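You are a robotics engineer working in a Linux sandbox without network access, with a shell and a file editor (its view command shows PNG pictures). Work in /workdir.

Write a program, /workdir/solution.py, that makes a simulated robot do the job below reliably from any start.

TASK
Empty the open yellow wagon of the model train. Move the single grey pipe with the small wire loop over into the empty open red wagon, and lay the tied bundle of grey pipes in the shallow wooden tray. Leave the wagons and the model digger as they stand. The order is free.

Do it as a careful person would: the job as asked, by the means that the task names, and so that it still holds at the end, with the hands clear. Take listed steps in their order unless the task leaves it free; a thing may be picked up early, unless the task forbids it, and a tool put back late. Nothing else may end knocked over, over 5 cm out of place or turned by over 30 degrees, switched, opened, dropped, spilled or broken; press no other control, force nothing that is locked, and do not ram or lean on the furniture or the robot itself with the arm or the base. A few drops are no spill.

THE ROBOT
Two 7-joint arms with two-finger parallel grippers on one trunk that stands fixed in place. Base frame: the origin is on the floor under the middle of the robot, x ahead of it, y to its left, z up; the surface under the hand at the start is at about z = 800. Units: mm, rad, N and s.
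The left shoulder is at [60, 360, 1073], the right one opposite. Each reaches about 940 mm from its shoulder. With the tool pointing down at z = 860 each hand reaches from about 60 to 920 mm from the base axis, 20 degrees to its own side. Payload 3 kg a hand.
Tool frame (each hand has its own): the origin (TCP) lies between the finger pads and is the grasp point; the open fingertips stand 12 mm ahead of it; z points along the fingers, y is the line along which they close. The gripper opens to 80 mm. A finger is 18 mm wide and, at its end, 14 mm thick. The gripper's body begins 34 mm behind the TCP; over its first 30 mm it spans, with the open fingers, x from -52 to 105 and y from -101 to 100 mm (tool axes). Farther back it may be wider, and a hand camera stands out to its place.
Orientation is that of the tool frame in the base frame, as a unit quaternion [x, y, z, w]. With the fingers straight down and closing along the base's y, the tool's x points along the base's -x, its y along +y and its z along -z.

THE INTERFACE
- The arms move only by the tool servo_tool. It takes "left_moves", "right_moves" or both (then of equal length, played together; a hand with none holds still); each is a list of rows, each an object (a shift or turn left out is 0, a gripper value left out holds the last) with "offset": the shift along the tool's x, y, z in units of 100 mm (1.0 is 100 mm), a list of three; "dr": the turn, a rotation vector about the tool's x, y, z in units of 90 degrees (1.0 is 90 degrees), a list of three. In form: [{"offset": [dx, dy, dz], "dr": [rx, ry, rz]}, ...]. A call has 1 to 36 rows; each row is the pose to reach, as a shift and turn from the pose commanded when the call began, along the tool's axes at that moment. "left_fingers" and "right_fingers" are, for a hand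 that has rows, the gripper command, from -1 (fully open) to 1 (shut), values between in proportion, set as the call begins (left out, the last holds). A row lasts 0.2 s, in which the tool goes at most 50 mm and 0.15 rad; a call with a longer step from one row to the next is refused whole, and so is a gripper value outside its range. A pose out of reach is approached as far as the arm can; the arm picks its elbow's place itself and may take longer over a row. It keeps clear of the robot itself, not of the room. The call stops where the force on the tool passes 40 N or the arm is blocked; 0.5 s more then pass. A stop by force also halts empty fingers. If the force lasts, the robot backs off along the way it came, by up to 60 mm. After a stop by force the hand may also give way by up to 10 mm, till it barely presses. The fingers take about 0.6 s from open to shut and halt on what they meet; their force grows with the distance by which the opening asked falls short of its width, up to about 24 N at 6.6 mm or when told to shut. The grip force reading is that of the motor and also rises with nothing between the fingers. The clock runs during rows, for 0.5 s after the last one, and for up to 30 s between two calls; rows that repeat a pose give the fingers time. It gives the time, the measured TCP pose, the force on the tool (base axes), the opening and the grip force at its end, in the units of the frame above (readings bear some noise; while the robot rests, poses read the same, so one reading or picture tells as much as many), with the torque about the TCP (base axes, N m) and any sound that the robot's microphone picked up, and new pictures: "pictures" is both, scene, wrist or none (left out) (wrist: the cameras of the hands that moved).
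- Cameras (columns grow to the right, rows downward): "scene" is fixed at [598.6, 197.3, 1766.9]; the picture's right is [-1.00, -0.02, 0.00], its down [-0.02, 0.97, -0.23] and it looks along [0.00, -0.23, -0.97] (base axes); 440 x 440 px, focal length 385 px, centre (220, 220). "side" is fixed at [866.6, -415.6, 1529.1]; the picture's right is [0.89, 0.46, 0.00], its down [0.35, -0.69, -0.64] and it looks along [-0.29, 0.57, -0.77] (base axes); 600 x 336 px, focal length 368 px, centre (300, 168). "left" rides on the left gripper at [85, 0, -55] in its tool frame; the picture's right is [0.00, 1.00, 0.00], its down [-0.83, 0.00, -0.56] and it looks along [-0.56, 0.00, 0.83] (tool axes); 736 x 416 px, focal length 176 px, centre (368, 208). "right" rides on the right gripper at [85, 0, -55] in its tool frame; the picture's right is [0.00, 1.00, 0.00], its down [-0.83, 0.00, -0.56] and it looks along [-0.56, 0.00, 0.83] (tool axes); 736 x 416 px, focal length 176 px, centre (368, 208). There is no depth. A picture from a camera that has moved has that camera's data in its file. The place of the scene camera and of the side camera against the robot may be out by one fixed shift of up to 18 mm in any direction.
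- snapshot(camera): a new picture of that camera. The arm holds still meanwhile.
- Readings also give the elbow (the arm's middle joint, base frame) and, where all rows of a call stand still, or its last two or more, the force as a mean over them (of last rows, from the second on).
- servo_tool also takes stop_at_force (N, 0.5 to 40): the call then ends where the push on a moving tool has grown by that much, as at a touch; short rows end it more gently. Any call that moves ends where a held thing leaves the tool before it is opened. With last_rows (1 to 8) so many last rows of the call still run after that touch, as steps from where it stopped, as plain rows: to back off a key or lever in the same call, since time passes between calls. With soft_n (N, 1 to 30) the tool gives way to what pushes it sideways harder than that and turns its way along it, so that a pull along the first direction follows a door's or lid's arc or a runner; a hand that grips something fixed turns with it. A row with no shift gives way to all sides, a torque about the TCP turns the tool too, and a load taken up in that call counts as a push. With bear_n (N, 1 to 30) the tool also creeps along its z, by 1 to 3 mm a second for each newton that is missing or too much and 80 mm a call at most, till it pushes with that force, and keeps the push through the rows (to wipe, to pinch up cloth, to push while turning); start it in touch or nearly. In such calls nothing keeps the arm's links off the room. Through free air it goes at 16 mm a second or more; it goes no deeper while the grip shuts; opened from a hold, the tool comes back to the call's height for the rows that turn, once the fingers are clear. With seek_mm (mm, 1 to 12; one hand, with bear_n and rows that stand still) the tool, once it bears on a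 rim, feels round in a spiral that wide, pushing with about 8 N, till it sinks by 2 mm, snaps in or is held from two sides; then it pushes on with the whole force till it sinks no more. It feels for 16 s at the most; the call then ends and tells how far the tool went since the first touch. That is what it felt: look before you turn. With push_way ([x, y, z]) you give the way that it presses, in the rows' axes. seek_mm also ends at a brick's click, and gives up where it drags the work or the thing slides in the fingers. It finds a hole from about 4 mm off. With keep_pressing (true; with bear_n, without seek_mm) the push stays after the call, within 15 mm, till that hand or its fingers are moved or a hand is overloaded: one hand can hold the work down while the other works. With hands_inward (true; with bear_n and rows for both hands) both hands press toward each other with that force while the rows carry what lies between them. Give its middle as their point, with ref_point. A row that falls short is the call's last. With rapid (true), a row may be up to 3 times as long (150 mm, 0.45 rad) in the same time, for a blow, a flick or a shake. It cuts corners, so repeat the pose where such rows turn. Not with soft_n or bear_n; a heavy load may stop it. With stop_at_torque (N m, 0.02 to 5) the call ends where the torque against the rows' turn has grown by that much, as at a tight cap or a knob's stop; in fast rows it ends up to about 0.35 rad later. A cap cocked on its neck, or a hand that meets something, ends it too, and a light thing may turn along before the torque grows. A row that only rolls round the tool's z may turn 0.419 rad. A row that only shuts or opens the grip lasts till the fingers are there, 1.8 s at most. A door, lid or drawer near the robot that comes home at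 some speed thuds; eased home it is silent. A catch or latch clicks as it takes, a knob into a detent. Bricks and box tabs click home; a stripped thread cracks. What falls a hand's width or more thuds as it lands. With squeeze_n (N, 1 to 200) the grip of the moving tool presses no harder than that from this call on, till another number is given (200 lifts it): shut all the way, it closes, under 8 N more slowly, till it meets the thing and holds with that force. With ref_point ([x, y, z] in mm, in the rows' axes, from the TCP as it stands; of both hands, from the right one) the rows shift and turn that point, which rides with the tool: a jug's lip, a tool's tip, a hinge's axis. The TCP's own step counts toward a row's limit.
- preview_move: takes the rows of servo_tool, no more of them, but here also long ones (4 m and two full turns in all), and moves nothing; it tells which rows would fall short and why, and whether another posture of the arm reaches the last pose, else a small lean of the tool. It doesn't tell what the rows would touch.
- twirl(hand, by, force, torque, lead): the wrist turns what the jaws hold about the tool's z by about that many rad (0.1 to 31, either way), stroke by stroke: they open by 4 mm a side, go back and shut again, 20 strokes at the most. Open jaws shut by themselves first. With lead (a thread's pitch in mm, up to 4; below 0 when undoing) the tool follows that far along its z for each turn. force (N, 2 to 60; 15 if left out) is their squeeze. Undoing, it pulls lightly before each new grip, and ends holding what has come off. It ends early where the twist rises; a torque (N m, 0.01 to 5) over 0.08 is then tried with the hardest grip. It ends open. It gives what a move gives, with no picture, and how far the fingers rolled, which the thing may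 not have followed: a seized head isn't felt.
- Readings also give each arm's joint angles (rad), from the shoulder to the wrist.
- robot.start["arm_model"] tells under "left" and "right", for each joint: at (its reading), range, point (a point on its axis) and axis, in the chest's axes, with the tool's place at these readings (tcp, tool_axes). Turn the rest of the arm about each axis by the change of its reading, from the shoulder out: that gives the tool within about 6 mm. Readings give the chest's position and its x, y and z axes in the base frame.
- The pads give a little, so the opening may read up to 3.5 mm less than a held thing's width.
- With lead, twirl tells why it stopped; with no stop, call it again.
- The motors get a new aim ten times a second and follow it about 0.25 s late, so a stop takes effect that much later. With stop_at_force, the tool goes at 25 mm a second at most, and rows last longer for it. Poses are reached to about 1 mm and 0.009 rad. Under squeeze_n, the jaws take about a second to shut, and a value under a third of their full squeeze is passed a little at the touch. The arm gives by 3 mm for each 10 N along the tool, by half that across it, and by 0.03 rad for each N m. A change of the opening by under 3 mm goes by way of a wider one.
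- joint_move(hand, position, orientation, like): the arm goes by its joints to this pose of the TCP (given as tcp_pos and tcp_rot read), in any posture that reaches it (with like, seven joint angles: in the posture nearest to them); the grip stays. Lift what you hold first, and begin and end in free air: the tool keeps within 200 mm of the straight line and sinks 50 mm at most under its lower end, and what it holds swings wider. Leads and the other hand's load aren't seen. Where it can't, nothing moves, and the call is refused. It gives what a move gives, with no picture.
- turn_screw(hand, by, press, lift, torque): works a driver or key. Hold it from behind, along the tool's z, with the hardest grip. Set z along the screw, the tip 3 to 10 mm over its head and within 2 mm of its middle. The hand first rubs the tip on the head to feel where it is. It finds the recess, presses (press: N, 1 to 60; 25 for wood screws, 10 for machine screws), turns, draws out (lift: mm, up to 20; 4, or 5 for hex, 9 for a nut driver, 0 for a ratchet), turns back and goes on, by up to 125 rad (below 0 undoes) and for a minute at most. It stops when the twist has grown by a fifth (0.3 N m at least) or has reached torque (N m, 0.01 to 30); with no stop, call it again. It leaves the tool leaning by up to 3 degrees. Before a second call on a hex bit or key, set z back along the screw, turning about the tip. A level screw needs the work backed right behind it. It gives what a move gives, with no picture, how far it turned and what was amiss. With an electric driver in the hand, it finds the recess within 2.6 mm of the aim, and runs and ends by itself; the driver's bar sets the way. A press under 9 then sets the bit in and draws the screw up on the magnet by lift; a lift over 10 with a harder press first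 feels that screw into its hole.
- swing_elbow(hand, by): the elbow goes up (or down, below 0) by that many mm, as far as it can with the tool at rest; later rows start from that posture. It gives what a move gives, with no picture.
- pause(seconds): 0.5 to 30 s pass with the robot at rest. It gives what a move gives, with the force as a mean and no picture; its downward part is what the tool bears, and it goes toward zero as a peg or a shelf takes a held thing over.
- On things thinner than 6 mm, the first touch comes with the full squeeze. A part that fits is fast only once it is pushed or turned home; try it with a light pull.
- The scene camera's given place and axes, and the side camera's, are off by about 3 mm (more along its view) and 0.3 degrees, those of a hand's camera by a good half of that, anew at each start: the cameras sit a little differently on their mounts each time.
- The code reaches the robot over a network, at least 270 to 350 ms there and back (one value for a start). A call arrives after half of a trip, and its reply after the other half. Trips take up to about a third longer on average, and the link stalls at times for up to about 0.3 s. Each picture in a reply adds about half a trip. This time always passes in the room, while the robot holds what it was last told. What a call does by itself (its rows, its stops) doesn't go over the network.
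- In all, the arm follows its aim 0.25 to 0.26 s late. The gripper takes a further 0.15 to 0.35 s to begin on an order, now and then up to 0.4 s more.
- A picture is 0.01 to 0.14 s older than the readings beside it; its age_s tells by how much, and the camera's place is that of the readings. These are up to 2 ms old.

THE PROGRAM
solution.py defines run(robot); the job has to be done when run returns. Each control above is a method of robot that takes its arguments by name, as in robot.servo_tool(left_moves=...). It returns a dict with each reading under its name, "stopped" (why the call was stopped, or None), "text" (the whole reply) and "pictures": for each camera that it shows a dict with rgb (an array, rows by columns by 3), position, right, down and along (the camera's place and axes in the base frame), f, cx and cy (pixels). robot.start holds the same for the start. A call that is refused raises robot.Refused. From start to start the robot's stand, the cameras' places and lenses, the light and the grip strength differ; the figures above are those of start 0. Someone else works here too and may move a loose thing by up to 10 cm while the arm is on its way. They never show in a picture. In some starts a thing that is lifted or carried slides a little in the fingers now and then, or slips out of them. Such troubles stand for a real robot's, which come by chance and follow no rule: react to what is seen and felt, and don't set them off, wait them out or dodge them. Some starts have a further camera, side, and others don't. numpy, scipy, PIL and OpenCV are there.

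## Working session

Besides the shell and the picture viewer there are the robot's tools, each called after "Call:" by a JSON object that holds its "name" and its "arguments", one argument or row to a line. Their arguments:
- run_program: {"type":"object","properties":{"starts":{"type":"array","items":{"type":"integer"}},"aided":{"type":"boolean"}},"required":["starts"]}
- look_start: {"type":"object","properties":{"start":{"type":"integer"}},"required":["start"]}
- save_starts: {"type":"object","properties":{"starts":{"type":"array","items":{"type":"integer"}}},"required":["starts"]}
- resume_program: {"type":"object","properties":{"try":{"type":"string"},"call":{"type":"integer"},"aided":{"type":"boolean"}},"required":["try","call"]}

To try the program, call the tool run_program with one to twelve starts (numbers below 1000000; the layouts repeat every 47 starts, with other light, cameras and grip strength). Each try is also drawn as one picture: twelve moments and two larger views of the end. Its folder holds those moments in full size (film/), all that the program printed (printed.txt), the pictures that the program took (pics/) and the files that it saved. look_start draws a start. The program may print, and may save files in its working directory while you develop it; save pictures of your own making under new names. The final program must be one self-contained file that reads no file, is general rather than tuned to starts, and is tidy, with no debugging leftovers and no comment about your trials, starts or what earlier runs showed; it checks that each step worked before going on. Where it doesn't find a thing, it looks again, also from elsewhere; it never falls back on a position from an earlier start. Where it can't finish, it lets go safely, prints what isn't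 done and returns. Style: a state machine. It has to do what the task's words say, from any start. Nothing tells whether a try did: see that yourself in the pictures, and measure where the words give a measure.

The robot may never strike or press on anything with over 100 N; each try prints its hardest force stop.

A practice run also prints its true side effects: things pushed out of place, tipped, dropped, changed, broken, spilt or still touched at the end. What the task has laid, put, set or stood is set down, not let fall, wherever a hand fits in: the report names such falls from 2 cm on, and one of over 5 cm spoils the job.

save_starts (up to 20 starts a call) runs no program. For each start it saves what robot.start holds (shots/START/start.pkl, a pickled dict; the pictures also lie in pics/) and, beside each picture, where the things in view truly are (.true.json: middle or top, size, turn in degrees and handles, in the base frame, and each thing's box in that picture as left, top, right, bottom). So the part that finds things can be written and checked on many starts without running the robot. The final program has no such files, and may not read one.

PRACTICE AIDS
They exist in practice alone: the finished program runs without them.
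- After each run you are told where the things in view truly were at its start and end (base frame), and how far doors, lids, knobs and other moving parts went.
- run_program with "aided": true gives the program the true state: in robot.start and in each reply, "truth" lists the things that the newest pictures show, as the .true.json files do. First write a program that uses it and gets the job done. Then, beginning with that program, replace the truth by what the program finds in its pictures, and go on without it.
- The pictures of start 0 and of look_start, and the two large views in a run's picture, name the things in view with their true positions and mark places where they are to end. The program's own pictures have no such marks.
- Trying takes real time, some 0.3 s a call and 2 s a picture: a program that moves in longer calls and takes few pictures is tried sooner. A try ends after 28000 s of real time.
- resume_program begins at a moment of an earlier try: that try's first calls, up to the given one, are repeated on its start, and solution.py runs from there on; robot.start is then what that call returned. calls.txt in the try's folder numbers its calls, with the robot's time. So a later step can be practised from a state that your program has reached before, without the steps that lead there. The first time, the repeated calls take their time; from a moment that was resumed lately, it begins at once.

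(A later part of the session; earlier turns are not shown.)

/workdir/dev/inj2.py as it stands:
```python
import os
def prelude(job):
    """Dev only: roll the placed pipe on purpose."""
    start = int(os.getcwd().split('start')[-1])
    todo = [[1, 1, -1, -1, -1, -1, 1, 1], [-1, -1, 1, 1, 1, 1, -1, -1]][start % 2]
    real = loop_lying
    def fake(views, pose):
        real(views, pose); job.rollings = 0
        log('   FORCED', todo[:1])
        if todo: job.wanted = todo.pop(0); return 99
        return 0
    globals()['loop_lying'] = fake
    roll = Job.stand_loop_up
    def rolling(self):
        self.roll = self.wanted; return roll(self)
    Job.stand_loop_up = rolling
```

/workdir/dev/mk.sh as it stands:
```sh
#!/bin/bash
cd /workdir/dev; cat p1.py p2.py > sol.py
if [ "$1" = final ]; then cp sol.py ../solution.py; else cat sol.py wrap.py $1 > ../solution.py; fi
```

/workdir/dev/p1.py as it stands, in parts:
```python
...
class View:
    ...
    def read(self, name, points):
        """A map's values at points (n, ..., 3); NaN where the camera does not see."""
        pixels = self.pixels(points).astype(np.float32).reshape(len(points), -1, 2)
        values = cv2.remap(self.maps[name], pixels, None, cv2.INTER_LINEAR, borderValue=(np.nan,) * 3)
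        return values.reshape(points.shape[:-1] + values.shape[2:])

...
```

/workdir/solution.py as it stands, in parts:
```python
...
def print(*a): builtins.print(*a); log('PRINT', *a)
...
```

```bash
cd /workdir; dev/mk.sh inj2.py; tail -3 solution.py
```

```text
    def rolling(self):
        self.roll = self.wanted; return roll(self)
    Job.stand_loop_up = rolling
```

Call:
{"name": "run_program", "arguments": {
  "starts": [60,1],
  "aided": true
}}

```text
start 60: the program ran to its end; ended at 498 s after 210 calls; force stops 0; side effects: none; picture: runs/031_start60/film.png
truly, at the start (base frame, mm): pipe with the small wire loop middle [763.0, 195.0, 871.0], turned -90.0 degrees; red wagon bed top [744.0, -126.0, 852.0], turned -90.0 degrees; tied bundle of pipes middle [727.0, 184.0, 872.0], turned -90.0 degrees; pipe tray top [500.0, -150.0, 803.0], turned -90.0 degrees; yellow wagon middle [744.0, 178.0, 840.0], turned -90.0 degrees; lifting hook middle [758.0, -107.0, 983.0], turned to -0.0 degrees (shut 0.0, open 70.0); bucket link middle [770.0, -109.0, 1012.0], turned to 0.0 degrees (shut 0.0, open 80.0); bucket rocker middle [782.0, -112.0, 1019.0], turned to -0.0 degrees (shut 0.0, open 80.0); digger coupler middle [777.0, -111.0, 996.0], turned to -0.0 degrees (shut 0.0, open 22.0); servo push rod middle [800.0, -132.0, 1043.0], turned to 0.0 degrees (shut 0.0, open 80.0); brown digger bucket middle [781.0, -112.0, 969.0], turned -117.0 degrees; pipe tray middle [500.0, -150.0, 810.0], turned -90.0 degrees; model yard hut middle [841.0, 214.0, 875.0], turned -90.0 degrees; servo horn middle [821.0, -136.0, 1061.0], turned to -0.0 degrees (shut 0.0, open 80.0); digger stick middle [821.0, -123.0, 1053.0], turned to -0.0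 degrees (shut 0.0, open 28.0); yellow wagon first wheelset middle [744.0, 63.0, 823.0], turned to -0.0 degrees (shut 0.0, open 360.0)
truly, at the end (base frame, mm): pipe with the small wire loop middle [744.0, -109.0, 871.0], turned -90.0 degrees; red wagon bed top [744.0, -120.0, 852.0], turned -90.0 degrees; tied bundle of pipes middle [503.0, -152.0, 824.0], turned -90.0 degrees; pipe tray top [500.0, -150.0, 803.0], turned -90.0 degrees; yellow wagon middle [744.0, 178.0, 840.0], turned -90.0 degrees; yellow wagon first wheelset middle [744.0, 62.0, 823.0], turned to 0.4 degrees (shut 0.0, open 360.0); yellow wagon coupling loop middle [744.0, 32.0, 833.0], turned to -0.0 degrees (shut 0.0, open 50.0); bucket link middle [770.0, -109.0, 1012.0], turned to 0.0 degrees (shut 0.0, open 80.0); pipe tray middle [500.0, -150.0, 810.0], turned -90.0 degrees; digger coupler middle [777.0, -111.0, 996.0], turned to -0.0 degrees (shut 0.0, open 22.0); bucket rocker middle [782.0, -112.0, 1019.0], turned to -0.0 degrees (shut 0.0, open 80.0); red wagon fourth wheelset middle [744.0, -6.0, 823.0], turned to -25.3 degrees (shut 0.0, open 360.0); brown digger bucket middle [781.0, -112.0, 969.0], turned -117.0 degrees; servo push rod middle [800.0, -132.0, 1042.0], turned to 0.0 degrees (shut 0.0, open 80.0)
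truly, parts that move: lifting hook turns from 0 (shut) to 70 (open) degrees: -0 at the start, -0 to -0 on the way, -0 at the end; bucket link turns from 0 (shut) to 80 (open) degrees: 0 at the start, 0 to 0 on the way, 0 at the end; bucket rocker turns from 0 (shut) to 80 (open) degrees: -0 at the start, -0 to -0 on the way, -0 at the end; digger coupler turns from 0 (shut) to 22 (open) degrees: -0 at the start, -0 to -0 on the way, -0 at the end; servo push rod turns from 0 (shut) to 80 (open) degrees: 0 at the start, 0 to 0 on the way, 0 at the end; servo horn turns from 0 (shut) to 80 (open) degrees: -0 at the start, -0 to -0 on the way, -0 at the end; digger stick turns from 0 (shut) to 28 (open) degrees: -0 at the start, -0.1 to -0 on the way, -0.1 at the end; yellow wagon first wheelset turns from 0 (shut) to 360 (open) degrees: -0 at the start, -0 to 0.4 on the way, 0.4 at the end

start 1: the program ran to its end; ended at 530 s after 213 calls; force stops 0; side effects: none; picture: runs/031_start1/film.png
truly, at the start (base frame, mm): pipe with the small wire loop middle [763.0, 195.0, 871.0], turned -90.0 degrees; red wagon bed top [744.0, -126.0, 852.0], turned -90.0 degrees; tied bundle of pipes middle [727.0, 183.0, 872.0], turned -90.0 degrees; pipe tray top [500.0, -150.0, 803.0], turned -90.0 degrees; bucket link middle [770.0, -110.0, 1012.0], turned to 0.0 degrees (shut 0.0, open 80.0); bucket rocker middle [782.0, -113.0, 1019.0], turned to -0.0 degrees (shut 0.0, open 80.0); digger coupler middle [777.0, -111.0, 996.0], turned to -0.0 degrees (shut 0.0, open 22.0); servo push rod middle [800.0, -132.0, 1043.0], turned to 0.0 degrees (shut 0.0, open 80.0); brown digger bucket middle [781.0, -113.0, 969.0], turned -117.0 degrees; pipe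 tray middle [500.0, -150.0, 810.0], turned -90.0 degrees; digger stick middle [821.0, -123.0, 1053.0], turned to -0.0 degrees (shut 0.0, open 28.0); red wagon first wheelset middle [744.0, -241.0, 823.0], turned to 0.0 degrees (shut 0.0, open 360.0); red wagon second wheelset middle [744.0, -188.0, 823.0], turned to 0.0 degrees (shut 0.0, open 360.0); red wagon middle [744.0, -125.0, 840.0], turned -90.0 degrees; digger boom middle [867.0, -134.0, 991.0], turned to 20.0 degrees (shut 0.0, open 24.0); red wagon third wheelset middle [744.0, -64.0, 823.0], turned to 0.0 degrees (shut 0.0, open 360.0)
truly, at the end (base frame, mm): pipe with the small wire loop middle [719.0, -108.0, 869.0], turned -91.0 degrees; red wagon bed top [744.0, -120.0, 852.0], turned -90.0 degrees; tied bundle of pipes middle [499.0, -149.0, 824.0], turned -90.0 degrees; pipe tray top [500.0, -150.0, 803.0], turned -90.0 degrees; yellow wagon middle [744.0, 178.0, 840.0], turned -90.0 degrees; yellow wagon first wheelset middle [744.0, 62.0, 823.0], turned to 0.2 degrees (shut 0.0, open 360.0); yellow wagon third wheelset middle [744.0, 239.0, 823.0], turned to 0.2 degrees (shut 0.0, open 360.0); bucket link middle [770.0, -110.0, 1012.0], turned to 0.0 degrees (shut 0.0, open 80.0); pipe tray middle [500.0, -150.0, 810.0], turned -90.0 degrees; digger coupler middle [777.0, -111.0, 996.0], turned to -0.1 degrees (shut 0.0, open 22.0); red wagon fourth wheelset middle [744.0, -5.0, 823.0], turned to -28.3 degrees (shut 0.0, open 360.0); brown digger bucket middle [781.0, -113.0, 969.0], turned -117.0 degrees
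truly, parts that move: bucket link turns from 0 (shut) to 80 (open) degrees: 0 at the start, 0 to 0 on the way, 0 at the end; bucket rocker turns from 0 (shut) to 80 (open) degrees: -0 at the start, -0 to -0 on the way, -0 at the end; digger coupler turns from 0 (shut) to 22 (open) degrees: -0 at the start, -0.1 to -0 on the way, -0.1 at the end; servo push rod turns from 0 (shut) to 80 (open) degrees: 0 at the start, 0 to 0 on the way, 0 at the end; digger stick turns from 0 (shut) to 28 (open) degrees: -0 at the start, -0.1 to -0 on the way, -0.1 at the end; red wagon first wheelset turns from 0 (shut) to 360 (open) degrees: 0 at the start, -28.4 to 0 on the way, -28.4 at the end; red wagon second wheelset turns from 0 (shut) to 360 (open) degrees: 0 at the start, -28.3 to 0 on the way, -28.3 at the end; digger boom turns from 0 (shut) to 24 (open) degrees: 20 at the start, 20 to 20 on the way, 20 at the end
```

```bash
cd /workdir; for s in 60 1; do echo == $s; awk '/FORCED/{f=1} f' runs/031_start$s/out.txt | grep -E "FORCED|STAND|APPROACH|PRINT|TRUTH|loop_roll|WITHDRAW" | cut -c1-150; done
```

```text
== 60
   FORCED [1]
STAND_LOOP_UP looped pipe
      TRUTH pipe with the small wire loop [751.0, -117.0, 869.0] -90.0 45
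      TRUTH pipe with the small wire loop [748.0, -117.0, 869.0] -90.0 36
    loop_lying loop_roll 0
   FORCED [1]
STAND_LOOP_UP looped pipe
      TRUTH pipe with the small wire loop [760.0, -116.0, 864.0] -89.0 80
      TRUTH pipe with the small wire loop [758.0, -115.0, 865.0] -89.0 72
    loop_lying loop_roll -1
   FORCED [-1]
STAND_LOOP_UP looped pipe
      TRUTH pipe with the small wire loop [745.0, -116.0, 871.0] -90.0 26
      TRUTH pipe with the small wire loop [748.0, -114.0, 869.0] -90.0 36
      TRUTH red wagon [744.0, -121.0, 840.0] -90.0 0
    loop_lying loop_roll 0
   FORCED [-1]
STAND_LOOP_UP looped pipe
      TRUTH pipe with the small wire loop [733.0, -114.0, 871.0] -90.0 10
      TRUTH pipe with the small wire loop [737.0, -113.0, 871.0] -90.0 0
      TRUTH red wagon [744.0, -120.0, 840.0] -90.0 0
    loop_lying loop_roll 0
   FORCED [-1]
STAND_LOOP_UP looped pipe
      TRUTH pipe with the small wire loop [722.0, -112.0, 869.0] -90.0 47
      TRUTH pipe with the small wire loop [725.0, -112.0, 869.0] -90.0 36
    loop_lying loop_roll 0
   FORCED [-1]
STAND_LOOP_UP looped pipe
APPROACH looped pipe
      TRUTH pipe with the small wire loop [728.0, -112.0, 869.0] -93.0 36
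      TRUTH pipe with the small wire loop [734.0, -113.0, 869.0] -90.0 37
      TRUTH pipe with the small wire loop [734.0, -114.0, 904.0] -90.0 37
      TRUTH pipe with the small wire loop [741.0, -107.0, 902.0] -90.0 37
      TRUTH pipe with the small wire loop [740.0, -109.0, 884.0] -90.0 37
      TRUTH pipe with the small wire loop [739.0, -109.0, 869.0] -90.0 37
    loop_lying loop_roll 0
   FORCED [1]
STAND_LOOP_UP looped pipe
      TRUTH pipe with the small wire loop [741.0, -108.0, 870.0] -90.0 32
      TRUTH pipe with the small wire loop [753.0, -108.0, 871.0] -90.0 6
      TRUTH pipe with the small wire loop [751.0, -107.0, 871.0] -90.0 0
    loop_lying loop_roll 0
   FORCED [1]
STAND_LOOP_UP looped pipe
APPROACH looped pipe
      TRUTH pipe with the small wire loop [751.0, -108.0, 903.0] -90.0 1
      TRUTH pipe with the small wire loop [746.0, -108.0, 902.0] -90.0 2
      TRUTH pipe with the small wire loop [744.0, -109.0, 884.0] -90.0 2
      TRUTH pipe with the small wire loop [746.0, -109.0, 871.0] -90.0 1
      TRUTH pipe with the small wire loop [744.0, -109.0, 871.0] -90.0 0
    loop_lying loop_roll 0
   FORCED []
WITHDRAW tied bundle
== 1
   FORCED [-1]
STAND_LOOP_UP looped pipe
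      TRUTH pipe with the small wire loop [721.0, -114.0, 869.0] -91.0 43
      TRUTH pipe with the small wire loop [723.0, -112.0, 869.0] -91.0 36
    loop_lying loop_roll 0
   FORCED [-1]
STAND_LOOP_UP looped pipe
APPROACH looped pipe
      TRUTH pipe with the small wire loop [726.0, -112.0, 869.0] -92.0 36
      TRUTH pipe with the small wire loop [730.0, -112.0, 869.0] -91.0 37
      TRUTH pipe with the small wire loop [729.0, -113.0, 903.0] -91.0 37
      TRUTH pipe with the small wire loop [730.0, -112.0, 902.0] -91.0 37
      TRUTH pipe with the small wire loop [728.0, -114.0, 884.0] -91.0 37
      TRUTH pipe with the small wire loop [730.0, -113.0, 869.0] -90.0 37
    loop_lying loop_roll 0
   FORCED [1]
STAND_LOOP_UP looped pipe
      TRUTH pipe with the small wire loop [743.0, -112.0, 871.0] -90.0 7
      TRUTH pipe with the small wire loop [741.0, -112.0, 871.0] -90.0 0
    loop_lying loop_roll 0
   FORCED [1]
STAND_LOOP_UP looped pipe
      TRUTH pipe with the small wire loop [755.0, -112.0, 869.0] -90.0 44
      TRUTH pipe with the small wire loop [753.0, -111.0, 869.0] -90.0 36
    loop_lying loop_roll 0
   FORCED [1]
STAND_LOOP_UP looped pipe
      TRUTH pipe with the small wire loop [765.0, -111.0, 864.0] -90.0 83
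      TRUTH pipe with the small wire loop [763.0, -110.0, 865.0] -90.0 72
    loop_lying loop_roll -1
   FORCED [1]
STAND_LOOP_UP looped pipe
APPROACH looped pipe
      TRUTH pipe with the small wire loop [761.0, -110.0, 865.0] -89.0 72
      TRUTH pipe with the small wire loop [761.0, -110.0, 899.0] -89.0 73
      TRUTH pipe with the small wire loop [754.0, -111.0, 899.0] -90.0 73
      TRUTH pipe with the small wire loop [753.0, -111.0, 879.0] -90.0 73
      TRUTH pipe with the small wire loop [753.0, -111.0, 865.0] -90.0 73
    loop_lying loop_roll -1
   FORCED [-1]
STAND_LOOP_UP looped pipe
      TRUTH pipe with the small wire loop [738.0, -109.0, 871.0] -90.0 21
      TRUTH pipe with the small wire loop [731.0, -109.0, 871.0] -90.0 0
    loop_lying loop_roll 0
   FORCED [-1]
STAND_LOOP_UP looped pipe
      TRUTH pipe with the small wire loop [717.0, -109.0, 869.0] -91.0 44
      TRUTH pipe with the small wire loop [719.0, -108.0, 869.0] -91.0 36
    loop_lying loop_roll 0
   FORCED []
WITHDRAW tied bundle
```

```bash
cd /workdir; cp dev/p1.py dev/p1_v31.py; cp dev/p2.py dev/p2_v31.py; dev/mk.sh final; awk 'length>120{print FILENAME": "FNR}' solution.py; python -m pyflakes solution.py 2>&1 | head; grep -n -i -E "open\(|truth|trial|debug|pickle|start [0-9]" solution.py; python -c "
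import ast,sys,re
src=open('solution.py').read()
t=ast.parse(src)
names=[]
for n in ast.walk(t):
    if isinstance(n,(ast.FunctionDef,ast.ClassDef)): names.append(n.name)
    if isinstance(n,ast.Name) and isinstance(n.ctx,ast.Store): names.append(n.id)
    if isinstance(n,ast.Attribute) and isinstance(n.ctx,ast.Store): names.append(n.attr)
print([x for x in set(names) if len(re.findall(r'\b'+x+r'\b',src))<2])
"; wc -l solution.py; md5sum solution.py
```

```text
python3.13: No module named pyflakes
355:    trials = itertools.product(rolls, range(84, 93, 2), (-1, 0, 1))
356:    poses = np.array([pose @ frame((along, aside, 0), roll=roll) for roll, along, aside in trials])
[]
1041 solution.py
c34fbe7bf7e1c36ef9f1201cbdf63bc5  solution.py
```

Call:
{"name": "run_program", "arguments": {
  "starts": [200,201,202,203,204,205,206,207,208,209,210,211]
}}

```text
start 200: the program ran to its end; ended at 250 s after 111 calls; force stops 0; side effects: none; picture: runs/032_start200/film.png
truly, at the start (base frame, mm): pipe with the small wire loop middle [763.0, 245.0, 871.0], turned -90.0 degrees; red wagon bed top [744.0, -76.0, 852.0], turned -90.0 degrees; tied bundle of pipes middle [727.0, 233.0, 872.0], turned -90.0 degrees; pipe tray top [500.0, -100.0, 803.0], turned -90.0 degrees; bucket link middle [770.0, -60.0, 1012.0], turned to 0.0 degrees (shut 0.0, open 80.0); bucket rocker middle [782.0, -63.0, 1019.0], turned to -0.0 degrees (shut 0.0, open 80.0); digger coupler middle [777.0, -61.0, 996.0], turned to -0.0 degrees (shut 0.0, open 22.0); servo push rod middle [800.0, -82.0, 1043.0], turned to 0.0 degrees (shut 0.0, open 80.0); brown digger bucket middle [781.0, -63.0, 969.0], turned -117.0 degrees; pipe tray middle [500.0, -100.0, 810.0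], turned -90.0 degrees; digger stick middle [821.0, -73.0, 1053.0], turned to -0.0 degrees (shut 0.0, open 28.0); red wagon first wheelset middle [744.0, -191.0, 823.0], turned to 0.0 degrees (shut 0.0, open 360.0); red wagon second wheelset middle [744.0, -138.0, 823.0], turned to 0.0 degrees (shut 0.0, open 360.0); red wagon middle [744.0, -75.0, 840.0], turned -90.0 degrees; yellow wagon middle [744.0, 228.0, 840.0], turned -90.0 degrees; yellow wagon third wheelset middle [744.0, 289.0, 823.0], turned to -0.0 degrees (shut 0.0, open 360.0)
truly, at the end (base frame, mm): pipe with the small wire loop middle [739.0, -65.0, 871.0], turned -90.0 degrees; red wagon bed top [744.0, -76.0, 852.0], turned -90.0 degrees; tied bundle of pipes middle [501.0, -103.0, 824.0], turned -90.0 degrees; pipe tray top [500.0, -100.0, 803.0], turned -90.0 degrees; pipe tray middle [500.0, -100.0, 810.0], turned -90.0 degrees; bucket link middle [770.0, -60.0, 1012.0], turned to 0.0 degrees (shut 0.0, open 80.0); yellow wagon middle [744.0, 228.0, 840.0], turned -90.0 degrees; digger coupler middle [777.0, -61.0, 996.0], turned to -0.0 degrees (shut 0.0, open 22.0); bucket rocker middle [782.0, -63.0, 1019.0], turned to -0.0 degrees (shut 0.0, open 80.0); yellow wagon first wheelset middle [744.0, 112.0, 823.0], turned to 0.0 degrees (shut 0.0, open 360.0); brown digger bucket middle [781.0, -63.0, 969.0], turned -117.0 degrees; red wagon fourth wheelset middle [744.0, 38.0, 823.0], turned to -0.4 degrees (shut 0.0, open 360.0); servo push rod middle [800.0, -82.0, 1043.0], turned to 0.0 degrees (shut 0.0, open 80.0); digger stick middle [821.0, -73.0, 1053.0], turned to -0.0 degrees (shut 0.0, open 28.0); red wagon third wheelset middle [744.0, -14.0, 823.0], turned to -0.4 degrees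 (shut 0.0, open 360.0); green locomotive middle [744.0, -619.0, 871.0], turned -90.0 degrees
truly, parts that move: bucket link turns from 0 (shut) to 80 (open) degrees: 0 at the start, 0 to 0 on the way, 0 at the end; bucket rocker turns from 0 (shut) to 80 (open) degrees: -0 at the start, -0 to -0 on the way, -0 at the end; digger coupler turns from 0 (shut) to 22 (open) degrees: -0 at the start, -0 to -0 on the way, -0 at the end; servo push rod turns from 0 (shut) to 80 (open) degrees: 0 at the start, 0 to 0 on the way, 0 at the end; digger stick turns from 0 (shut) to 28 (open) degrees: -0 at the start, -0 to -0 on the way, -0 at the end; red wagon first wheelset turns from 0 (shut) to 360 (open) degrees: 0 at the start, -0.4 to 0.2 on the way, -0.4 at the end; red wagon second wheelset turns from 0 (shut) to 360 (open) degrees: 0 at the start, -0.4 to 0 on the way, -0.4 at the end; yellow wagon third wheelset turns from 0 (shut) to 360 (open) degrees: -0 at the start, -0 to -0 on the way, -0 at the end

start 201: the program ran to its end; ended at 227 s after 100 calls; force stops 0; side effects: none; picture: runs/032_start201/film.png
truly, at the start (base frame, mm): pipe with the small wire loop middle [763.0, 195.0, 871.0], turned -90.0 degrees; red wagon bed top [744.0, -126.0, 852.0], turned -90.0 degrees; tied bundle of pipes middle [727.0, 183.0, 872.0], turned -90.0 degrees; pipe tray top [500.0, -150.0, 803.0], turned -90.0 degrees; bucket link middle [770.0, -110.0, 1012.0], turned to 0.0 degrees (shut 0.0, open 80.0); lifting hook middle [758.0, -107.0, 983.0], turned to -0.0 degrees (shut 0.0, open 70.0); bucket rocker middle [782.0, -113.0, 1019.0], turned to -0.0 degrees (shut 0.0, open 80.0); digger coupler middle [777.0, -111.0, 996.0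], turned to -0.0 degrees (shut 0.0, open 22.0); servo push rod middle [800.0, -132.0, 1043.0], turned to 0.0 degrees (shut 0.0, open 80.0); brown digger bucket middle [781.0, -113.0, 969.0], turned -117.0 degrees; servo horn middle [821.0, -136.0, 1061.0], turned to -0.0 degrees (shut 0.0, open 80.0); digger stick middle [821.0, -123.0, 1053.0], turned to -0.0 degrees (shut 0.0, open 28.0); pipe tray middle [500.0, -150.0, 810.0], turned -90.0 degrees; yellow wagon middle [744.0, 178.0, 840.0], turned -90.0 degrees; red wagon middle [744.0, -125.0, 840.0], turned -90.0 degrees; digger boom middle [867.0, -134.0, 991.0], turned to 20.0 degrees (shut 0.0, open 24.0)
truly, at the end (base frame, mm): pipe with the small wire loop middle [735.0, -116.0, 871.0], turned -89.0 degrees; red wagon bed top [744.0, -126.0, 852.0], turned -90.0 degrees; tied bundle of pipes middle [501.0, -149.0, 824.0], turned -90.0 degrees; pipe tray top [500.0, -150.0, 803.0], turned -90.0 degrees; yellow wagon middle [744.0, 178.0, 840.0], turned -90.0 degrees; yellow wagon first wheelset middle [744.0, 62.0, 823.0], turned to -0.1 degrees (shut 0.0, open 360.0); yellow wagon coupling loop middle [744.0, 31.0, 833.0], turned to -0.0 degrees (shut 0.0, open 50.0); bucket link middle [770.0, -110.0, 1012.0], turned to 0.0 degrees (shut 0.0, open 80.0); pipe tray middle [500.0, -150.0, 810.0], turned -90.0 degrees; digger coupler middle [777.0, -111.0, 996.0], turned to -0.0 degrees (shut 0.0, open 22.0); bucket rocker middle [782.0, -113.0, 1019.0], turned to -0.0 degrees (shut 0.0, open 80.0); red wagon fourth wheelset middle [744.0, -12.0, 823.0], turned to 0.6 degrees (shut 0.0, open 360.0); brown digger bucket middle [781.0, -113.0, 969.0], turned -117.0 degrees
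truly, parts that move: bucket link turns from 0 (shut) to 80 (open) degrees: 0 at the start, 0 to 0 on the way, 0 at the end; lifting hook turns from 0 (shut) to 70 (open) degrees: -0 at the start, -0 to -0 on the way, -0 at the end; bucket rocker turns from 0 (shut) to 80 (open) degrees: -0 at the start, -0 to -0 on the way, -0 at the end; digger coupler turns from 0 (shut) to 22 (open) degrees: -0 at the start, -0 to -0 on the way, -0 at the end; servo push rod turns from 0 (shut) to 80 (open) degrees: 0 at the start, 0 to 0 on the way, 0 at the end; servo horn turns from 0 (shut) to 80 (open) degrees: -0 at the start, -0 to -0 on the way, -0 at the end; digger stick turns from 0 (shut) to 28 (open) degrees: -0 at the start, -0 to -0 on the way, -0 at the end; digger boom turns from 0 (shut) to 24 (open) degrees: 20 at the start, 20 to 20 on the way, 20 at the end

start 202: the program ran to its end; ended at 230 s after 104 calls; force stops 0; side effects: none; picture: runs/032_start202/film.png
truly, at the start (base frame, mm): pipe with the small wire loop middle [663.0, 245.0, 871.0], turned -90.0 degrees; red wagon bed top [644.0, -76.0, 852.0], turned -90.0 degrees; tied bundle of pipes middle [627.0, 233.0, 872.0], turned -90.0 degrees; pipe tray top [400.0, -100.0, 803.0], turned -90.0 degrees; bucket link middle [670.0, -60.0, 1012.0], turned to 0.0 degrees (shut 0.0, open 80.0); bucket rocker middle [682.0, -63.0, 1019.0], turned to -0.0 degrees (shut 0.0, open 80.0); lifting hook middle [658.0, -57.0, 983.0], turned to -0.0 degrees (shut 0.0, open 70.0); servo push rod middle [700.0, -82.0, 1043.0], turned to 0.0 degrees (shut 0.0, open 80.0); digger coupler middle [677.0, -61.0, 996.0], turned to -0.0 degrees (shut 0.0, open 22.0); brown digger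 bucket middle [681.0, -63.0, 969.0], turned -117.0 degrees; digger stick middle [721.0, -73.0, 1053.0], turned to -0.0 degrees (shut 0.0, open 28.0); digger boom middle [767.0, -84.0, 991.0], turned to 20.0 degrees (shut 0.0, open 24.0); red wagon middle [644.0, -75.0, 840.0], turned -90.0 degrees; red wagon first wheelset middle [644.0, -191.0, 823.0], turned to 0.0 degrees (shut 0.0, open 360.0); red wagon coupling loop middle [644.0, -221.0, 833.0], turned to -0.0 degrees (shut 0.0, open 50.0); yellow wagon fourth wheelset middle [644.0, 341.0, 823.0], turned to -0.0 degrees (shut 0.0, open 360.0)
truly, at the end (base frame, mm): pipe with the small wire loop middle [637.0, -66.0, 871.0], turned -91.0 degrees; red wagon bed top [644.0, -77.0, 852.0], turned -90.0 degrees; tied bundle of pipes middle [403.0, -102.0, 824.0], turned -90.0 degrees; pipe tray top [400.0, -100.0, 803.0], turned -90.0 degrees; lifting hook middle [658.0, -57.0, 983.0], turned to -0.0 degrees (shut 0.0, open 70.0); bucket link middle [670.0, -60.0, 1012.0], turned to 0.0 degrees (shut 0.0, open 80.0); bucket rocker middle [682.0, -63.0, 1019.0], turned to -0.0 degrees (shut 0.0, open 80.0); digger coupler middle [677.0, -61.0, 996.0], turned to -0.0 degrees (shut 0.0, open 22.0); yellow wagon middle [644.0, 228.0, 840.0], turned -90.0 degrees; brown digger bucket middle [681.0, -63.0, 969.0], turned -117.0 degrees; yellow wagon coupling loop middle [644.0, 81.0, 833.0], turned to -0.0 degrees (shut 0.0, open 50.0); yellow wagon first wheelset middle [644.0, 112.0, 823.0], turned to 1.8 degrees (shut 0.0, open 360.0); servo push rod middle [700.0, -82.0, 1043.0], turned to 0.0 degrees (shut 0.0, open 80.0); digger stick middle [721.0, -73.0, 1053.0], turned to -0.0 degrees (shut 0.0, open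 28.0); red wagon fourth wheelset middle [644.0, 38.0, 823.0], turned to 0.8 degrees (shut 0.0, open 360.0); green locomotive middle [644.0, -619.0, 871.0], turned -90.0 degrees
truly, parts that move: bucket link turns from 0 (shut) to 80 (open) degrees: 0 at the start, 0 to 0 on the way, 0 at the end; bucket rocker turns from 0 (shut) to 80 (open) degrees: -0 at the start, -0 to -0 on the way, -0 at the end; lifting hook turns from 0 (shut) to 70 (open) degrees: -0 at the start, -0 to -0 on the way, -0 at the end; servo push rod turns from 0 (shut) to 80 (open) degrees: 0 at the start, 0 to 0 on the way, 0 at the end; digger coupler turns from 0 (shut) to 22 (open) degrees: -0 at the start, -0 to -0 on the way, -0 at the end; digger stick turns from 0 (shut) to 28 (open) degrees: -0 at the start, -0 to -0 on the way, -0 at the end; digger boom turns from 0 (shut) to 24 (open) degrees: 20 at the start, 20 to 20 on the way, 20 at the end; red wagon first wheelset turns from 0 (shut) to 360 (open) degrees: 0 at the start, 0 to 0.8 on the way, 0.8 at the end

start 203: the program ran to its end; ended at 227 s after 105 calls; force stops 0; side effects: none; picture: runs/032_start203/film.png
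truly, at the start (base frame, mm): pipe with the small wire loop middle [713.0, 245.0, 871.0], turned -90.0 degrees; red wagon bed top [694.0, -76.0, 852.0], turned -90.0 degrees; tied bundle of pipes middle [677.0, 233.0, 872.0], turned -90.0 degrees; pipe tray top [450.0, -100.0, 803.0], turned -90.0 degrees; red wagon coupling loop middle [694.0, -222.0, 833.0], turned to -0.0 degrees (shut 0.0, open 50.0); red wagon first wheelset middle [694.0, -191.0, 823.0], turned to 0.0 degrees (shut 0.0, open 360.0); lifting hook middle [708.0, -57.0, 983.0], turned to -0.0 degrees (shut 0.0, open 70.0); bucket link middle [720.0, -60.0, 1012.0], turned to 0.0 degrees (shut 0.0, open 80.0); servo push rod middle [750.0, -82.0, 1043.0], turned to 0.0 degrees (shut 0.0, open 80.0); digger coupler middle [727.0, -61.0, 996.0], turned to -0.0 degrees (shut 0.0, open 22.0); brown digger bucket middle [731.0, -63.0, 969.0], turned -117.0 degrees; bucket rocker middle [732.0, -63.0, 1019.0], turned to -0.0 degrees (shut 0.0, open 80.0); digger stick middle [771.0, -73.0, 1053.0], turned to -0.0 degrees (shut 0.0, open 28.0); red wagon middle [694.0, -75.0, 840.0], turned -90.0 degrees; digger boom middle [817.0, -84.0, 991.0], turned to 20.0 degrees (shut 0.0, open 24.0); yellow wagon fourth wheelset middle [694.0, 341.0, 823.0], turned to -0.0 degrees (shut 0.0, open 360.0)
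truly, at the end (base frame, mm): pipe with the small wire loop middle [691.0, -65.0, 869.0], turned -90.0 degrees; red wagon bed top [694.0, -76.0, 852.0], turned -90.0 degrees; tied bundle of pipes middle [450.0, -102.0, 824.0], turned -90.0 degrees; pipe tray top [450.0, -100.0, 803.0], turned -90.0 degrees; bucket link middle [720.0, -60.0, 1012.0], turned to 0.0 degrees (shut 0.0, open 80.0); yellow wagon middle [694.0, 228.0, 840.0], turned -90.0 degrees; bucket rocker middle [732.0, -63.0, 1019.0], turned to -0.0 degrees (shut 0.0, open 80.0); digger coupler middle [727.0, -61.0, 996.0], turned to -0.0 degrees (shut 0.0, open 22.0); brown digger bucket middle [731.0, -63.0, 969.0], turned -117.0 degrees; yellow wagon first wheelset middle [694.0, 113.0, 823.0], turned to -0.9 degrees (shut 0.0, open 360.0); servo push rod middle [750.0, -82.0, 1043.0], turned to 0.0 degrees (shut 0.0, open 80.0); red wagon fourth wheelset middle [694.0, 38.0, 823.0], turned to 0.1 degrees (shut 0.0, open 360.0); pipe tray middle [450.0, -100.0, 810.0], turned -90.0 degrees; digger stick middle [771.0, -73.0, 1053.0], turned to -0.0 degrees (shut 0.0, open 28.0); green locomotive middle [694.0, -619.0, 871.0], turned -90.0 degrees; red wagon third wheelset middle [694.0, -14.0, 823.0], turned to 0.1 degrees (shut 0.0, open 360.0)
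truly, parts that move: red wagon coupling loop turns from 0 (shut) to 50 (open) degrees: -0 at the start, -0 to -0 on the way, -0 at the end; red wagon first wheelset turns from 0 (shut) to 360 (open) degrees: 0 at the start, 0 to 0.1 on the way, 0.1 at the end; lifting hook turns from 0 (shut) to 70 (open) degrees: -0 at the start, -0 to -0 on the way, -0 at the end; bucket link turns from 0 (shut) to 80 (open) degrees: 0 at the start, 0 to 0 on the way, 0 at the end; servo push rod turns from 0 (shut) to 80 (open) degrees: 0 at the start, 0 to 0 on the way, 0 at the end; digger coupler turns from 0 (shut) to 22 (open) degrees: -0 at the start, -0 to -0 on the way, -0 at the end; bucket rocker turns from 0 (shut) to 80 (open) degrees: -0 at the start, -0 to -0 on the way, -0 at the end; digger stick turns from 0 (shut) to 28 (open) degrees: -0 at the start, -0 to -0 on the way, -0 at the end

start 204: the program ran to its end; ended at 231 s after 104 calls; force stops 0; side effects: none; picture: runs/032_start204/film.png
truly, at the start (base frame, mm): pipe with the small wire loop middle [713.0, 195.0, 871.0], turned -90.0 degrees; red wagon bed top [694.0, -126.0, 852.0], turned -90.0 degrees; tied bundle of pipes middle [677.0, 183.0, 872.0], turned -90.0 degrees; pipe tray top [450.0, -150.0, 803.0], turned -90.0 degrees; yellow wagon middle [694.0, 178.0, 840.0], turned -90.0 degrees; model yard hut middle [791.0, 214.0, 875.0], turned -90.0 degrees; bucket link middle [720.0, -110.0, 1012.0], turned to 0.0 degrees (shut 0.0, open 80.0); yellow wagon first wheelset middle [694.0, 62.0, 823.0], turned to -0.0 degrees (shut 0.0, open 360.0); model goods shed middle [855.0, 149.0, 884.0], turned -90.0 degrees; bucket rocker middle [732.0, -113.0, 1019.0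], turned to -0.0 degrees (shut 0.0, open 80.0); digger coupler middle [727.0, -111.0, 996.0], turned to -0.0 degrees (shut 0.0, open 22.0); pipe tray middle [450.0, -150.0, 810.0], turned -90.0 degrees; servo push rod middle [750.0, -132.0, 1043.0], turned to 0.0 degrees (shut 0.0, open 80.0); brown digger bucket middle [731.0, -113.0, 969.0], turned -117.0 degrees; yellow wagon coupling loop middle [694.0, 31.0, 833.0], turned to -0.0 degrees (shut 0.0, open 50.0); servo horn middle [771.0, -136.0, 1061.0], turned to -0.0 degrees (shut 0.0, open 80.0)
truly, at the end (base frame, mm): pipe with the small wire loop middle [692.0, -116.0, 869.0], turned -90.0 degrees; red wagon bed top [694.0, -126.0, 852.0], turned -90.0 degrees; tied bundle of pipes middle [449.0, -151.0, 824.0], turned -89.0 degrees; pipe tray top [450.0, -150.0, 803.0], turned -90.0 degrees; yellow wagon middle [694.0, 178.0, 840.0], turned -90.0 degrees; yellow wagon first wheelset middle [694.0, 63.0, 823.0], turned to -1.1 degrees (shut 0.0, open 360.0); yellow wagon coupling loop middle [694.0, 32.0, 833.0], turned to -0.0 degrees (shut 0.0, open 50.0); bucket link middle [720.0, -110.0, 1012.0], turned to 0.0 degrees (shut 0.0, open 80.0); bucket rocker middle [732.0, -113.0, 1019.0], turned to -0.0 degrees (shut 0.0, open 80.0); digger coupler middle [727.0, -111.0, 996.0], turned to -0.0 degrees (shut 0.0, open 22.0); brown digger bucket middle [731.0, -113.0, 969.0], turned -117.0 degrees; red wagon fourth wheelset middle [694.0, -12.0, 823.0], turned to -1.2 degrees (shut 0.0, open 360.0); servo push rod middle [750.0, -132.0, 1043.0], turned to 0.0 degrees (shut 0.0, open 80.0); model yard hut middle [791.0, 214.0, 875.0], turned -90.0 degrees; pipe tray middle [450.0, -150.0, 810.0], turned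 -90.0 degrees; digger stick middle [771.0, -123.0, 1053.0], turned to -0.0 degrees (shut 0.0, open 28.0)
truly, parts that move: bucket link turns from 0 (shut) to 80 (open) degrees: 0 at the start, 0 to 0 on the way, 0 at the end; yellow wagon first wheelset turns from 0 (shut) to 360 (open) degrees: -0 at the start, -1.3 to -0 on the way, -1.1 at the end; bucket rocker turns from 0 (shut) to 80 (open) degrees: -0 at the start, -0 to -0 on the way, -0 at the end; digger coupler turns from 0 (shut) to 22 (open) degrees: -0 at the start, -0 to -0 on the way, -0 at the end; servo push rod turns from 0 (shut) to 80 (open) degrees: 0 at the start, 0 to 0 on the way, 0 at the end; yellow wagon coupling loop turns from 0 (shut) to 50 (open) degrees: -0 at the start, -0 to -0 on the way, -0 at the end; servo horn turns from 0 (shut) to 80 (open) degrees: -0 at the start, -0 to -0 on the way, -0 at the end; red wagon fourth wheelset turns from 0 (shut) to 360 (open) degrees: 0 at the start, -1.2 to 0 on the way, -1.2 at the end

start 205: the program ran to its end; ended at 227 s after 104 calls; force stops 0; side effects: none; picture: runs/032_start205/film.png
truly, at the start (base frame, mm): pipe with the small wire loop middle [663.0, 195.0, 871.0], turned -90.0 degrees; red wagon bed top [644.0, -126.0, 852.0], turned -90.0 degrees; tied bundle of pipes middle [627.0, 183.0, 872.0], turned -90.0 degrees; pipe tray top [400.0, -150.0, 803.0], turned -90.0 degrees; lifting hook middle [658.0, -107.0, 983.0], turned to -0.0 degrees (shut 0.0, open 70.0); bucket link middle [670.0, -110.0, 1012.0], turned to 0.0 degrees (shut 0.0, open 80.0); digger coupler middle [677.0, -111.0, 996.0], turned to -0.0 degrees (shut 0.0, open 22.0); brown digger bucket middle [681.0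, -113.0, 969.0], turned -117.0 degrees; bucket rocker middle [682.0, -113.0, 1019.0], turned to -0.0 degrees (shut 0.0, open 80.0); servo push rod middle [700.0, -132.0, 1043.0], turned to 0.0 degrees (shut 0.0, open 80.0); servo horn middle [721.0, -136.0, 1061.0], turned to -0.0 degrees (shut 0.0, open 80.0); digger stick middle [721.0, -123.0, 1053.0], turned to -0.0 degrees (shut 0.0, open 28.0); red wagon middle [644.0, -125.0, 840.0], turned -90.0 degrees; red wagon first wheelset middle [644.0, -241.0, 823.0], turned to 0.0 degrees (shut 0.0, open 360.0); stick servo horn middle [754.0, -131.0, 1048.0], turned to -0.0 degrees (shut 0.0, open 80.0); red wagon coupling loop middle [644.0, -271.0, 833.0], turned to -0.0 degrees (shut 0.0, open 50.0)
truly, at the end (base frame, mm): pipe with the small wire loop middle [640.0, -116.0, 869.0], turned -90.0 degrees; red wagon bed top [644.0, -126.0, 852.0], turned -90.0 degrees; tied bundle of pipes middle [401.0, -150.0, 824.0], turned -89.0 degrees; pipe tray top [400.0, -150.0, 803.0], turned -90.0 degrees; yellow wagon middle [644.0, 178.0, 840.0], turned -90.0 degrees; yellow wagon first wheelset middle [644.0, 62.0, 823.0], turned to 0.0 degrees (shut 0.0, open 360.0); bucket link middle [670.0, -110.0, 1012.0], turned to 0.0 degrees (shut 0.0, open 80.0); bucket rocker middle [682.0, -113.0, 1019.0], turned to -0.0 degrees (shut 0.0, open 80.0); digger coupler middle [677.0, -111.0, 996.0], turned to -0.0 degrees (shut 0.0, open 22.0); brown digger bucket middle [681.0, -113.0, 969.0], turned -117.0 degrees; red wagon fourth wheelset middle [644.0, -12.0, 823.0], turned to -2.0 degrees (shut 0.0, open 360.0); model yard hut middle [741.0, 214.0, 875.0], turned -90.0 degrees; servo push rod middle [700.0, -132.0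, 1043.0], turned to 0.0 degrees (shut 0.0, open 80.0); digger stick middle [721.0, -123.0, 1053.0], turned to -0.0 degrees (shut 0.0, open 28.0); green locomotive middle [644.0, -669.0, 871.0], turned -90.0 degrees; servo horn middle [721.0, -136.0, 1061.0], turned to -0.0 degrees (shut 0.0, open 80.0)
truly, parts that move: lifting hook turns from 0 (shut) to 70 (open) degrees: -0 at the start, -0 to -0 on the way, -0 at the end; bucket link turns from 0 (shut) to 80 (open) degrees: 0 at the start, 0 to 0 on the way, 0 at the end; digger coupler turns from 0 (shut) to 22 (open) degrees: -0 at the start, -0 to -0 on the way, -0 at the end; bucket rocker turns from 0 (shut) to 80 (open) degrees: -0 at the start, -0 to -0 on the way, -0 at the end; servo push rod turns from 0 (shut) to 80 (open) degrees: 0 at the start, 0 to 0 on the way, 0 at the end; servo horn turns from 0 (shut) to 80 (open) degrees: -0 at the start, -0 to -0 on the way, -0 at the end; digger stick turns from 0 (shut) to 28 (open) degrees: -0 at the start, -0 to -0 on the way, -0 at the end; red wagon first wheelset turns from 0 (shut) to 360 (open) degrees: 0 at the start, -2 to 0 on the way, -2 at the end

start 206: the program ran to its end; ended at 228 s after 100 calls; force stops 0; side effects: none; picture: runs/032_start206/film.png
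truly, at the start (base frame, mm): pipe with the small wire loop middle [763.0, 245.0, 871.0], turned -90.0 degrees; red wagon bed top [744.0, -76.0, 852.0], turned -90.0 degrees; tied bundle of pipes middle [727.0, 234.0, 872.0], turned -90.0 degrees; pipe tray top [500.0, -100.0, 803.0], turned -90.0 degrees; lifting hook middle [758.0, -57.0, 983.0], turned to -0.0 degrees (shut 0.0, open 70.0); bucket link middle [770.0, -59.0, 1012.0], turned to 0.0 degrees (shut 0.0, open 80.0); bucket rocker middle [782.0, -62.0, 1019.0], turned to -0.0 degrees (shut 0.0, open 80.0); servo push rod middle [800.0, -82.0, 1043.0], turned to 0.0 degrees (shut 0.0, open 80.0); digger coupler middle [777.0, -61.0, 996.0], turned to -0.0 degrees (shut 0.0, open 22.0); brown digger bucket middle [781.0, -62.0, 969.0], turned -117.0 degrees; digger stick middle [821.0, -73.0, 1053.0], turned to -0.0 degrees (shut 0.0, open 28.0); red wagon coupling loop middle [744.0, -221.0, 833.0], turned to -0.0 degrees (shut 0.0, open 50.0); red wagon first wheelset middle [744.0, -191.0, 823.0], turned to 0.0 degrees (shut 0.0, open 360.0); red wagon second wheelset middle [744.0, -138.0, 823.0], turned to 0.0 degrees (shut 0.0, open 360.0); red wagon middle [744.0, -75.0, 840.0], turned -90.0 degrees; digger boom middle [867.0, -83.0, 991.0], turned to 20.0 degrees (shut 0.0, open 24.0)
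truly, at the end (base frame, mm): pipe with the small wire loop middle [737.0, -66.0, 871.0], turned -89.0 degrees; red wagon bed top [744.0, -76.0, 852.0], turned -90.0 degrees; tied bundle of pipes middle [501.0, -99.0, 824.0], turned -89.0 degrees; pipe tray top [500.0, -100.0, 803.0], turned -90.0 degrees; pipe tray middle [500.0, -100.0, 810.0], turned -90.0 degrees; bucket link middle [770.0, -59.0, 1012.0], turned to 0.0 degrees (shut 0.0, open 80.0); yellow wagon middle [744.0, 228.0, 840.0], turned -90.0 degrees; digger coupler middle [777.0, -61.0, 996.0], turned to -0.0 degrees (shut 0.0, open 22.0); bucket rocker middle [782.0, -62.0, 1019.0], turned to -0.0 degrees (shut 0.0, open 80.0); yellow wagon coupling loop middle [744.0, 82.0, 833.0], turned to -0.0 degrees (shut 0.0, open 50.0); yellow wagon first wheelset middle [744.0, 112.0, 823.0], turned to 0.4 degrees (shut 0.0, open 360.0); brown digger bucket middle [781.0, -62.0, 969.0], turned -117.0 degrees; red wagon fourth wheelset middle [744.0, 38.0, 823.0], turned to 0.9 degrees (shut 0.0, open 360.0); servo push rod middle [800.0, -82.0, 1043.0], turned to 0.0 degrees (shut 0.0, open 80.0); yellow wagon third wheelset middle [744.0, 289.0, 823.0], turned to 0.3 degrees (shut 0.0, open 360.0); digger stick middle [821.0, -73.0, 1053.0], turned to -0.0 degrees (shut 0.0, open 28.0)
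truly, parts that move: lifting hook turns from 0 (shut) to 70 (open) degrees: -0 at the start, -0 to -0 on the way, -0 at the end; bucket link turns from 0 (shut) to 80 (open) degrees: 0 at the start, 0 to 0 on the way, 0 at the end; bucket rocker turns from 0 (shut) to 80 (open) degrees: -0 at the start, -0 to -0 on the way, -0 at the end; servo push rod turns from 0 (shut) to 80 (open) degrees: 0 at the start, 0 to 0 on the way, 0 at the end; digger coupler turns from 0 (shut) to 22 (open) degrees: -0 at the start, -0 to -0 on the way, -0 at the end; digger stick turns from 0 (shut) to 28 (open) degrees: -0 at the start, -0 to -0 on the way, -0 at the end; red wagon coupling loop turns from 0 (shut) to 50 (open) degrees: -0 at the start, -0 to -0 on the way, -0 at the end; red wagon first wheelset turns from 0 (shut) to 360 (open) degrees: 0 at the start, 0 to 0.9 on the way, 0.9 at the end

start 207: the program ran to its end; ended at 234 s after 104 calls; force stops 0; side effects: none; picture: runs/032_start207/film.png
truly, at the start (base frame, mm): pipe with the small wire loop middle [763.0, 195.0, 871.0], turned -90.0 degrees; red wagon bed top [744.0, -126.0, 852.0], turned -90.0 degrees; tied bundle of pipes middle [727.0, 184.0, 872.0], turned -90.0 degrees; pipe tray top [500.0, -150.0, 803.0], turned -90.0 degrees; lifting hook middle [758.0, -107.0, 983.0], turned to -0.0 degrees (shut 0.0, open 70.0); bucket link middle [770.0, -109.0, 1012.0], turned to 0.0 degrees (shut 0.0, open 80.0); digger coupler middle [777.0, -111.0, 996.0], turned to -0.0 degrees (shut 0.0, open 22.0); bucket rocker middle [782.0, -112.0, 1019.0], turned to -0.0 degrees (shut 0.0, open 80.0); brown digger bucket middle [781.0, -112.0, 969.0], turned -117.0 degrees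; servo push rod middle [800.0, -132.0, 1043.0], turned to 0.0 degrees (shut 0.0, open 80.0); digger stick middle [821.0, -123.0, 1053.0], turned to -0.0 degrees (shut 0.0, open 28.0); red wagon middle [744.0, -125.0, 840.0], turned -90.0 degrees; red wagon second wheelset middle [744.0, -188.0, 823.0], turned to 0.0 degrees (shut 0.0, open 360.0); red wagon coupling loop middle [744.0, -271.0, 833.0], turned to -0.0 degrees (shut 0.0, open 50.0); red wagon first wheelset middle [744.0, -241.0, 823.0], turned to 0.0 degrees (shut 0.0, open 360.0); digger boom middle [867.0, -133.0, 991.0], turned to 20.0 degrees (shut 0.0, open 24.0)
truly, at the end (base frame, mm): pipe with the small wire loop middle [737.0, -116.0, 871.0], turned -90.0 degrees; red wagon bed top [744.0, -125.0, 852.0], turned -90.0 degrees; tied bundle of pipes middle [502.0, -151.0, 824.0], turned -90.0 degrees; pipe tray top [500.0, -150.0, 803.0], turned -90.0 degrees; yellow wagon middle [744.0, 178.0, 840.0], turned -90.0 degrees; yellow wagon third wheelset middle [744.0, 239.0, 823.0], turned to 0.1 degrees (shut 0.0, open 360.0); yellow wagon first wheelset middle [744.0, 62.0, 823.0], turned to 0.1 degrees (shut 0.0, open 360.0); yellow wagon coupling loop middle [744.0, 32.0, 833.0], turned to -0.0 degrees (shut 0.0, open 50.0); bucket link middle [770.0, -109.0, 1012.0], turned to 0.0 degrees (shut 0.0, open 80.0); pipe tray middle [500.0, -150.0, 810.0], turned -90.0 degrees; digger coupler middle [777.0, -111.0, 996.0], turned to -0.0 degrees (shut 0.0, open 22.0); bucket rocker middle [782.0, -112.0, 1019.0], turned to -0.0 degrees (shut 0.0, open 80.0); red wagon fourth wheelset middle [744.0, -11.0, 823.0], turned to -3.6 degrees (shut 0.0, open 360.0); brown digger bucket middle [781.0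, -112.0, 969.0], turned -117.0 degrees
truly, parts that move: lifting hook turns from 0 (shut) to 70 (open) degrees: -0 at the start, -0 to -0 on the way, -0 at the end; bucket link turns from 0 (shut) to 80 (open) degrees: 0 at the start, 0 to 0 on the way, 0 at the end; digger coupler turns from 0 (shut) to 22 (open) degrees: -0 at the start, -0 to -0 on the way, -0 at the end; bucket rocker turns from 0 (shut) to 80 (open) degrees: -0 at the start, -0 to -0 on the way, -0 at the end; servo push rod turns from 0 (shut) to 80 (open) degrees: 0 at the start, 0 to 0 on the way, 0 at the end; digger stick turns from 0 (shut) to 28 (open) degrees: -0 at the start, -0 to -0 on the way, -0 at the end; red wagon second wheelset turns from 0 (shut) to 360 (open) degrees: 0 at the start, -3.6 to 0 on the way, -3.6 at the end; red wagon coupling loop turns from 0 (shut) to 50 (open) degrees: -0 at the start, -0 to -0 on the way, -0 at the end

start 208: the program ran to its end; ended at 232 s after 103 calls; force stops 0; side effects: none; picture: runs/032_start208/film.png
truly, at the start (base frame, mm): pipe with the small wire loop middle [663.0, 245.0, 871.0], turned -90.0 degrees; red wagon bed top [644.0, -76.0, 852.0], turned -90.0 degrees; tied bundle of pipes middle [627.0, 233.0, 872.0], turned -90.0 degrees; pipe tray top [400.0, -100.0, 803.0], turned -90.0 degrees; servo horn middle [721.0, -86.0, 1061.0], turned to -0.0 degrees (shut 0.0, open 80.0); servo push rod middle [700.0, -82.0, 1043.0], turned to 0.0 degrees (shut 0.0, open 80.0); digger stick middle [721.0, -73.0, 1053.0], turned to -0.0 degrees (shut 0.0, open 28.0); bucket rocker middle [682.0, -63.0, 1019.0], turned to -0.0 degrees (shut 0.0, open 80.0); bucket link middle [670.0, -60.0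, 1012.0], turned to 0.0 degrees (shut 0.0, open 80.0); digger coupler middle [677.0, -61.0, 996.0], turned to -0.0 degrees (shut 0.0, open 22.0); lifting hook middle [658.0, -57.0, 983.0], turned to -0.0 degrees (shut 0.0, open 70.0); digger boom middle [767.0, -84.0, 991.0], turned to 20.0 degrees (shut 0.0, open 24.0); brown digger bucket middle [681.0, -63.0, 969.0], turned -117.0 degrees; red wagon coupling loop middle [644.0, -221.0, 833.0], turned to -0.0 degrees (shut 0.0, open 50.0); red wagon first wheelset middle [644.0, -191.0, 823.0], turned to 0.0 degrees (shut 0.0, open 360.0); digger cab middle [819.0, -101.0, 904.0], turned to -0.0 degrees (shut 0.0, open 60.0)
truly, at the end (base frame, mm): pipe with the small wire loop middle [642.0, -66.0, 869.0], turned -91.0 degrees; red wagon bed top [644.0, -77.0, 852.0], turned -90.0 degrees; tied bundle of pipes middle [401.0, -102.0, 824.0], turned -90.0 degrees; pipe tray top [400.0, -100.0, 803.0], turned -90.0 degrees; bucket link middle [670.0, -60.0, 1012.0], turned to 0.0 degrees (shut 0.0, open 80.0); bucket rocker middle [682.0, -63.0, 1019.0], turned to -0.0 degrees (shut 0.0, open 80.0); digger coupler middle [677.0, -61.0, 996.0], turned to -0.0 degrees (shut 0.0, open 22.0); brown digger bucket middle [681.0, -63.0, 969.0], turned -117.0 degrees; yellow wagon middle [644.0, 228.0, 840.0], turned -90.0 degrees; yellow wagon first wheelset middle [644.0, 113.0, 823.0], turned to -0.5 degrees (shut 0.0, open 360.0); servo push rod middle [700.0, -82.0, 1043.0], turned to 0.0 degrees (shut 0.0, open 80.0); digger stick middle [721.0, -73.0, 1053.0], turned to -0.0 degrees (shut 0.0, open 28.0); red wagon fourth wheelset middle [644.0, 38.0, 823.0], turned to 1.3 degrees (shut 0.0, open 360.0); green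 locomotive middle [644.0, -619.0, 871.0], turned -90.0 degrees; red wagon third wheelset middle [644.0, -14.0, 823.0], turned to 1.3 degrees (shut 0.0, open 360.0); green locomotive first wheelset middle [644.0, -578.0, 823.0], turned to -0.0 degrees (shut 0.0, open 360.0)
truly, parts that move: servo horn turns from 0 (shut) to 80 (open) degrees: -0 at the start, -0 to -0 on the way, -0 at the end; servo push rod turns from 0 (shut) to 80 (open) degrees: 0 at the start, 0 to 0 on the way, 0 at the end; digger stick turns from 0 (shut) to 28 (open) degrees: -0 at the start, -0 to -0 on the way, -0 at the end; bucket rocker turns from 0 (shut) to 80 (open) degrees: -0 at the start, -0 to -0 on the way, -0 at the end; bucket link turns from 0 (shut) to 80 (open) degrees: 0 at the start, 0 to 0 on the way, 0 at the end; digger coupler turns from 0 (shut) to 22 (open) degrees: -0 at the start, -0 to -0 on the way, -0 at the end; lifting hook turns from 0 (shut) to 70 (open) degrees: -0 at the start, -0 to -0 on the way, -0 at the end; digger boom turns from 0 (shut) to 24 (open) degrees: 20 at the start, 20 to 20 on the way, 20 at the end

start 209: the program ran to its end; ended at 261 s after 104 calls; force stops 0; side effects: none; picture: runs/032_start209/film.png
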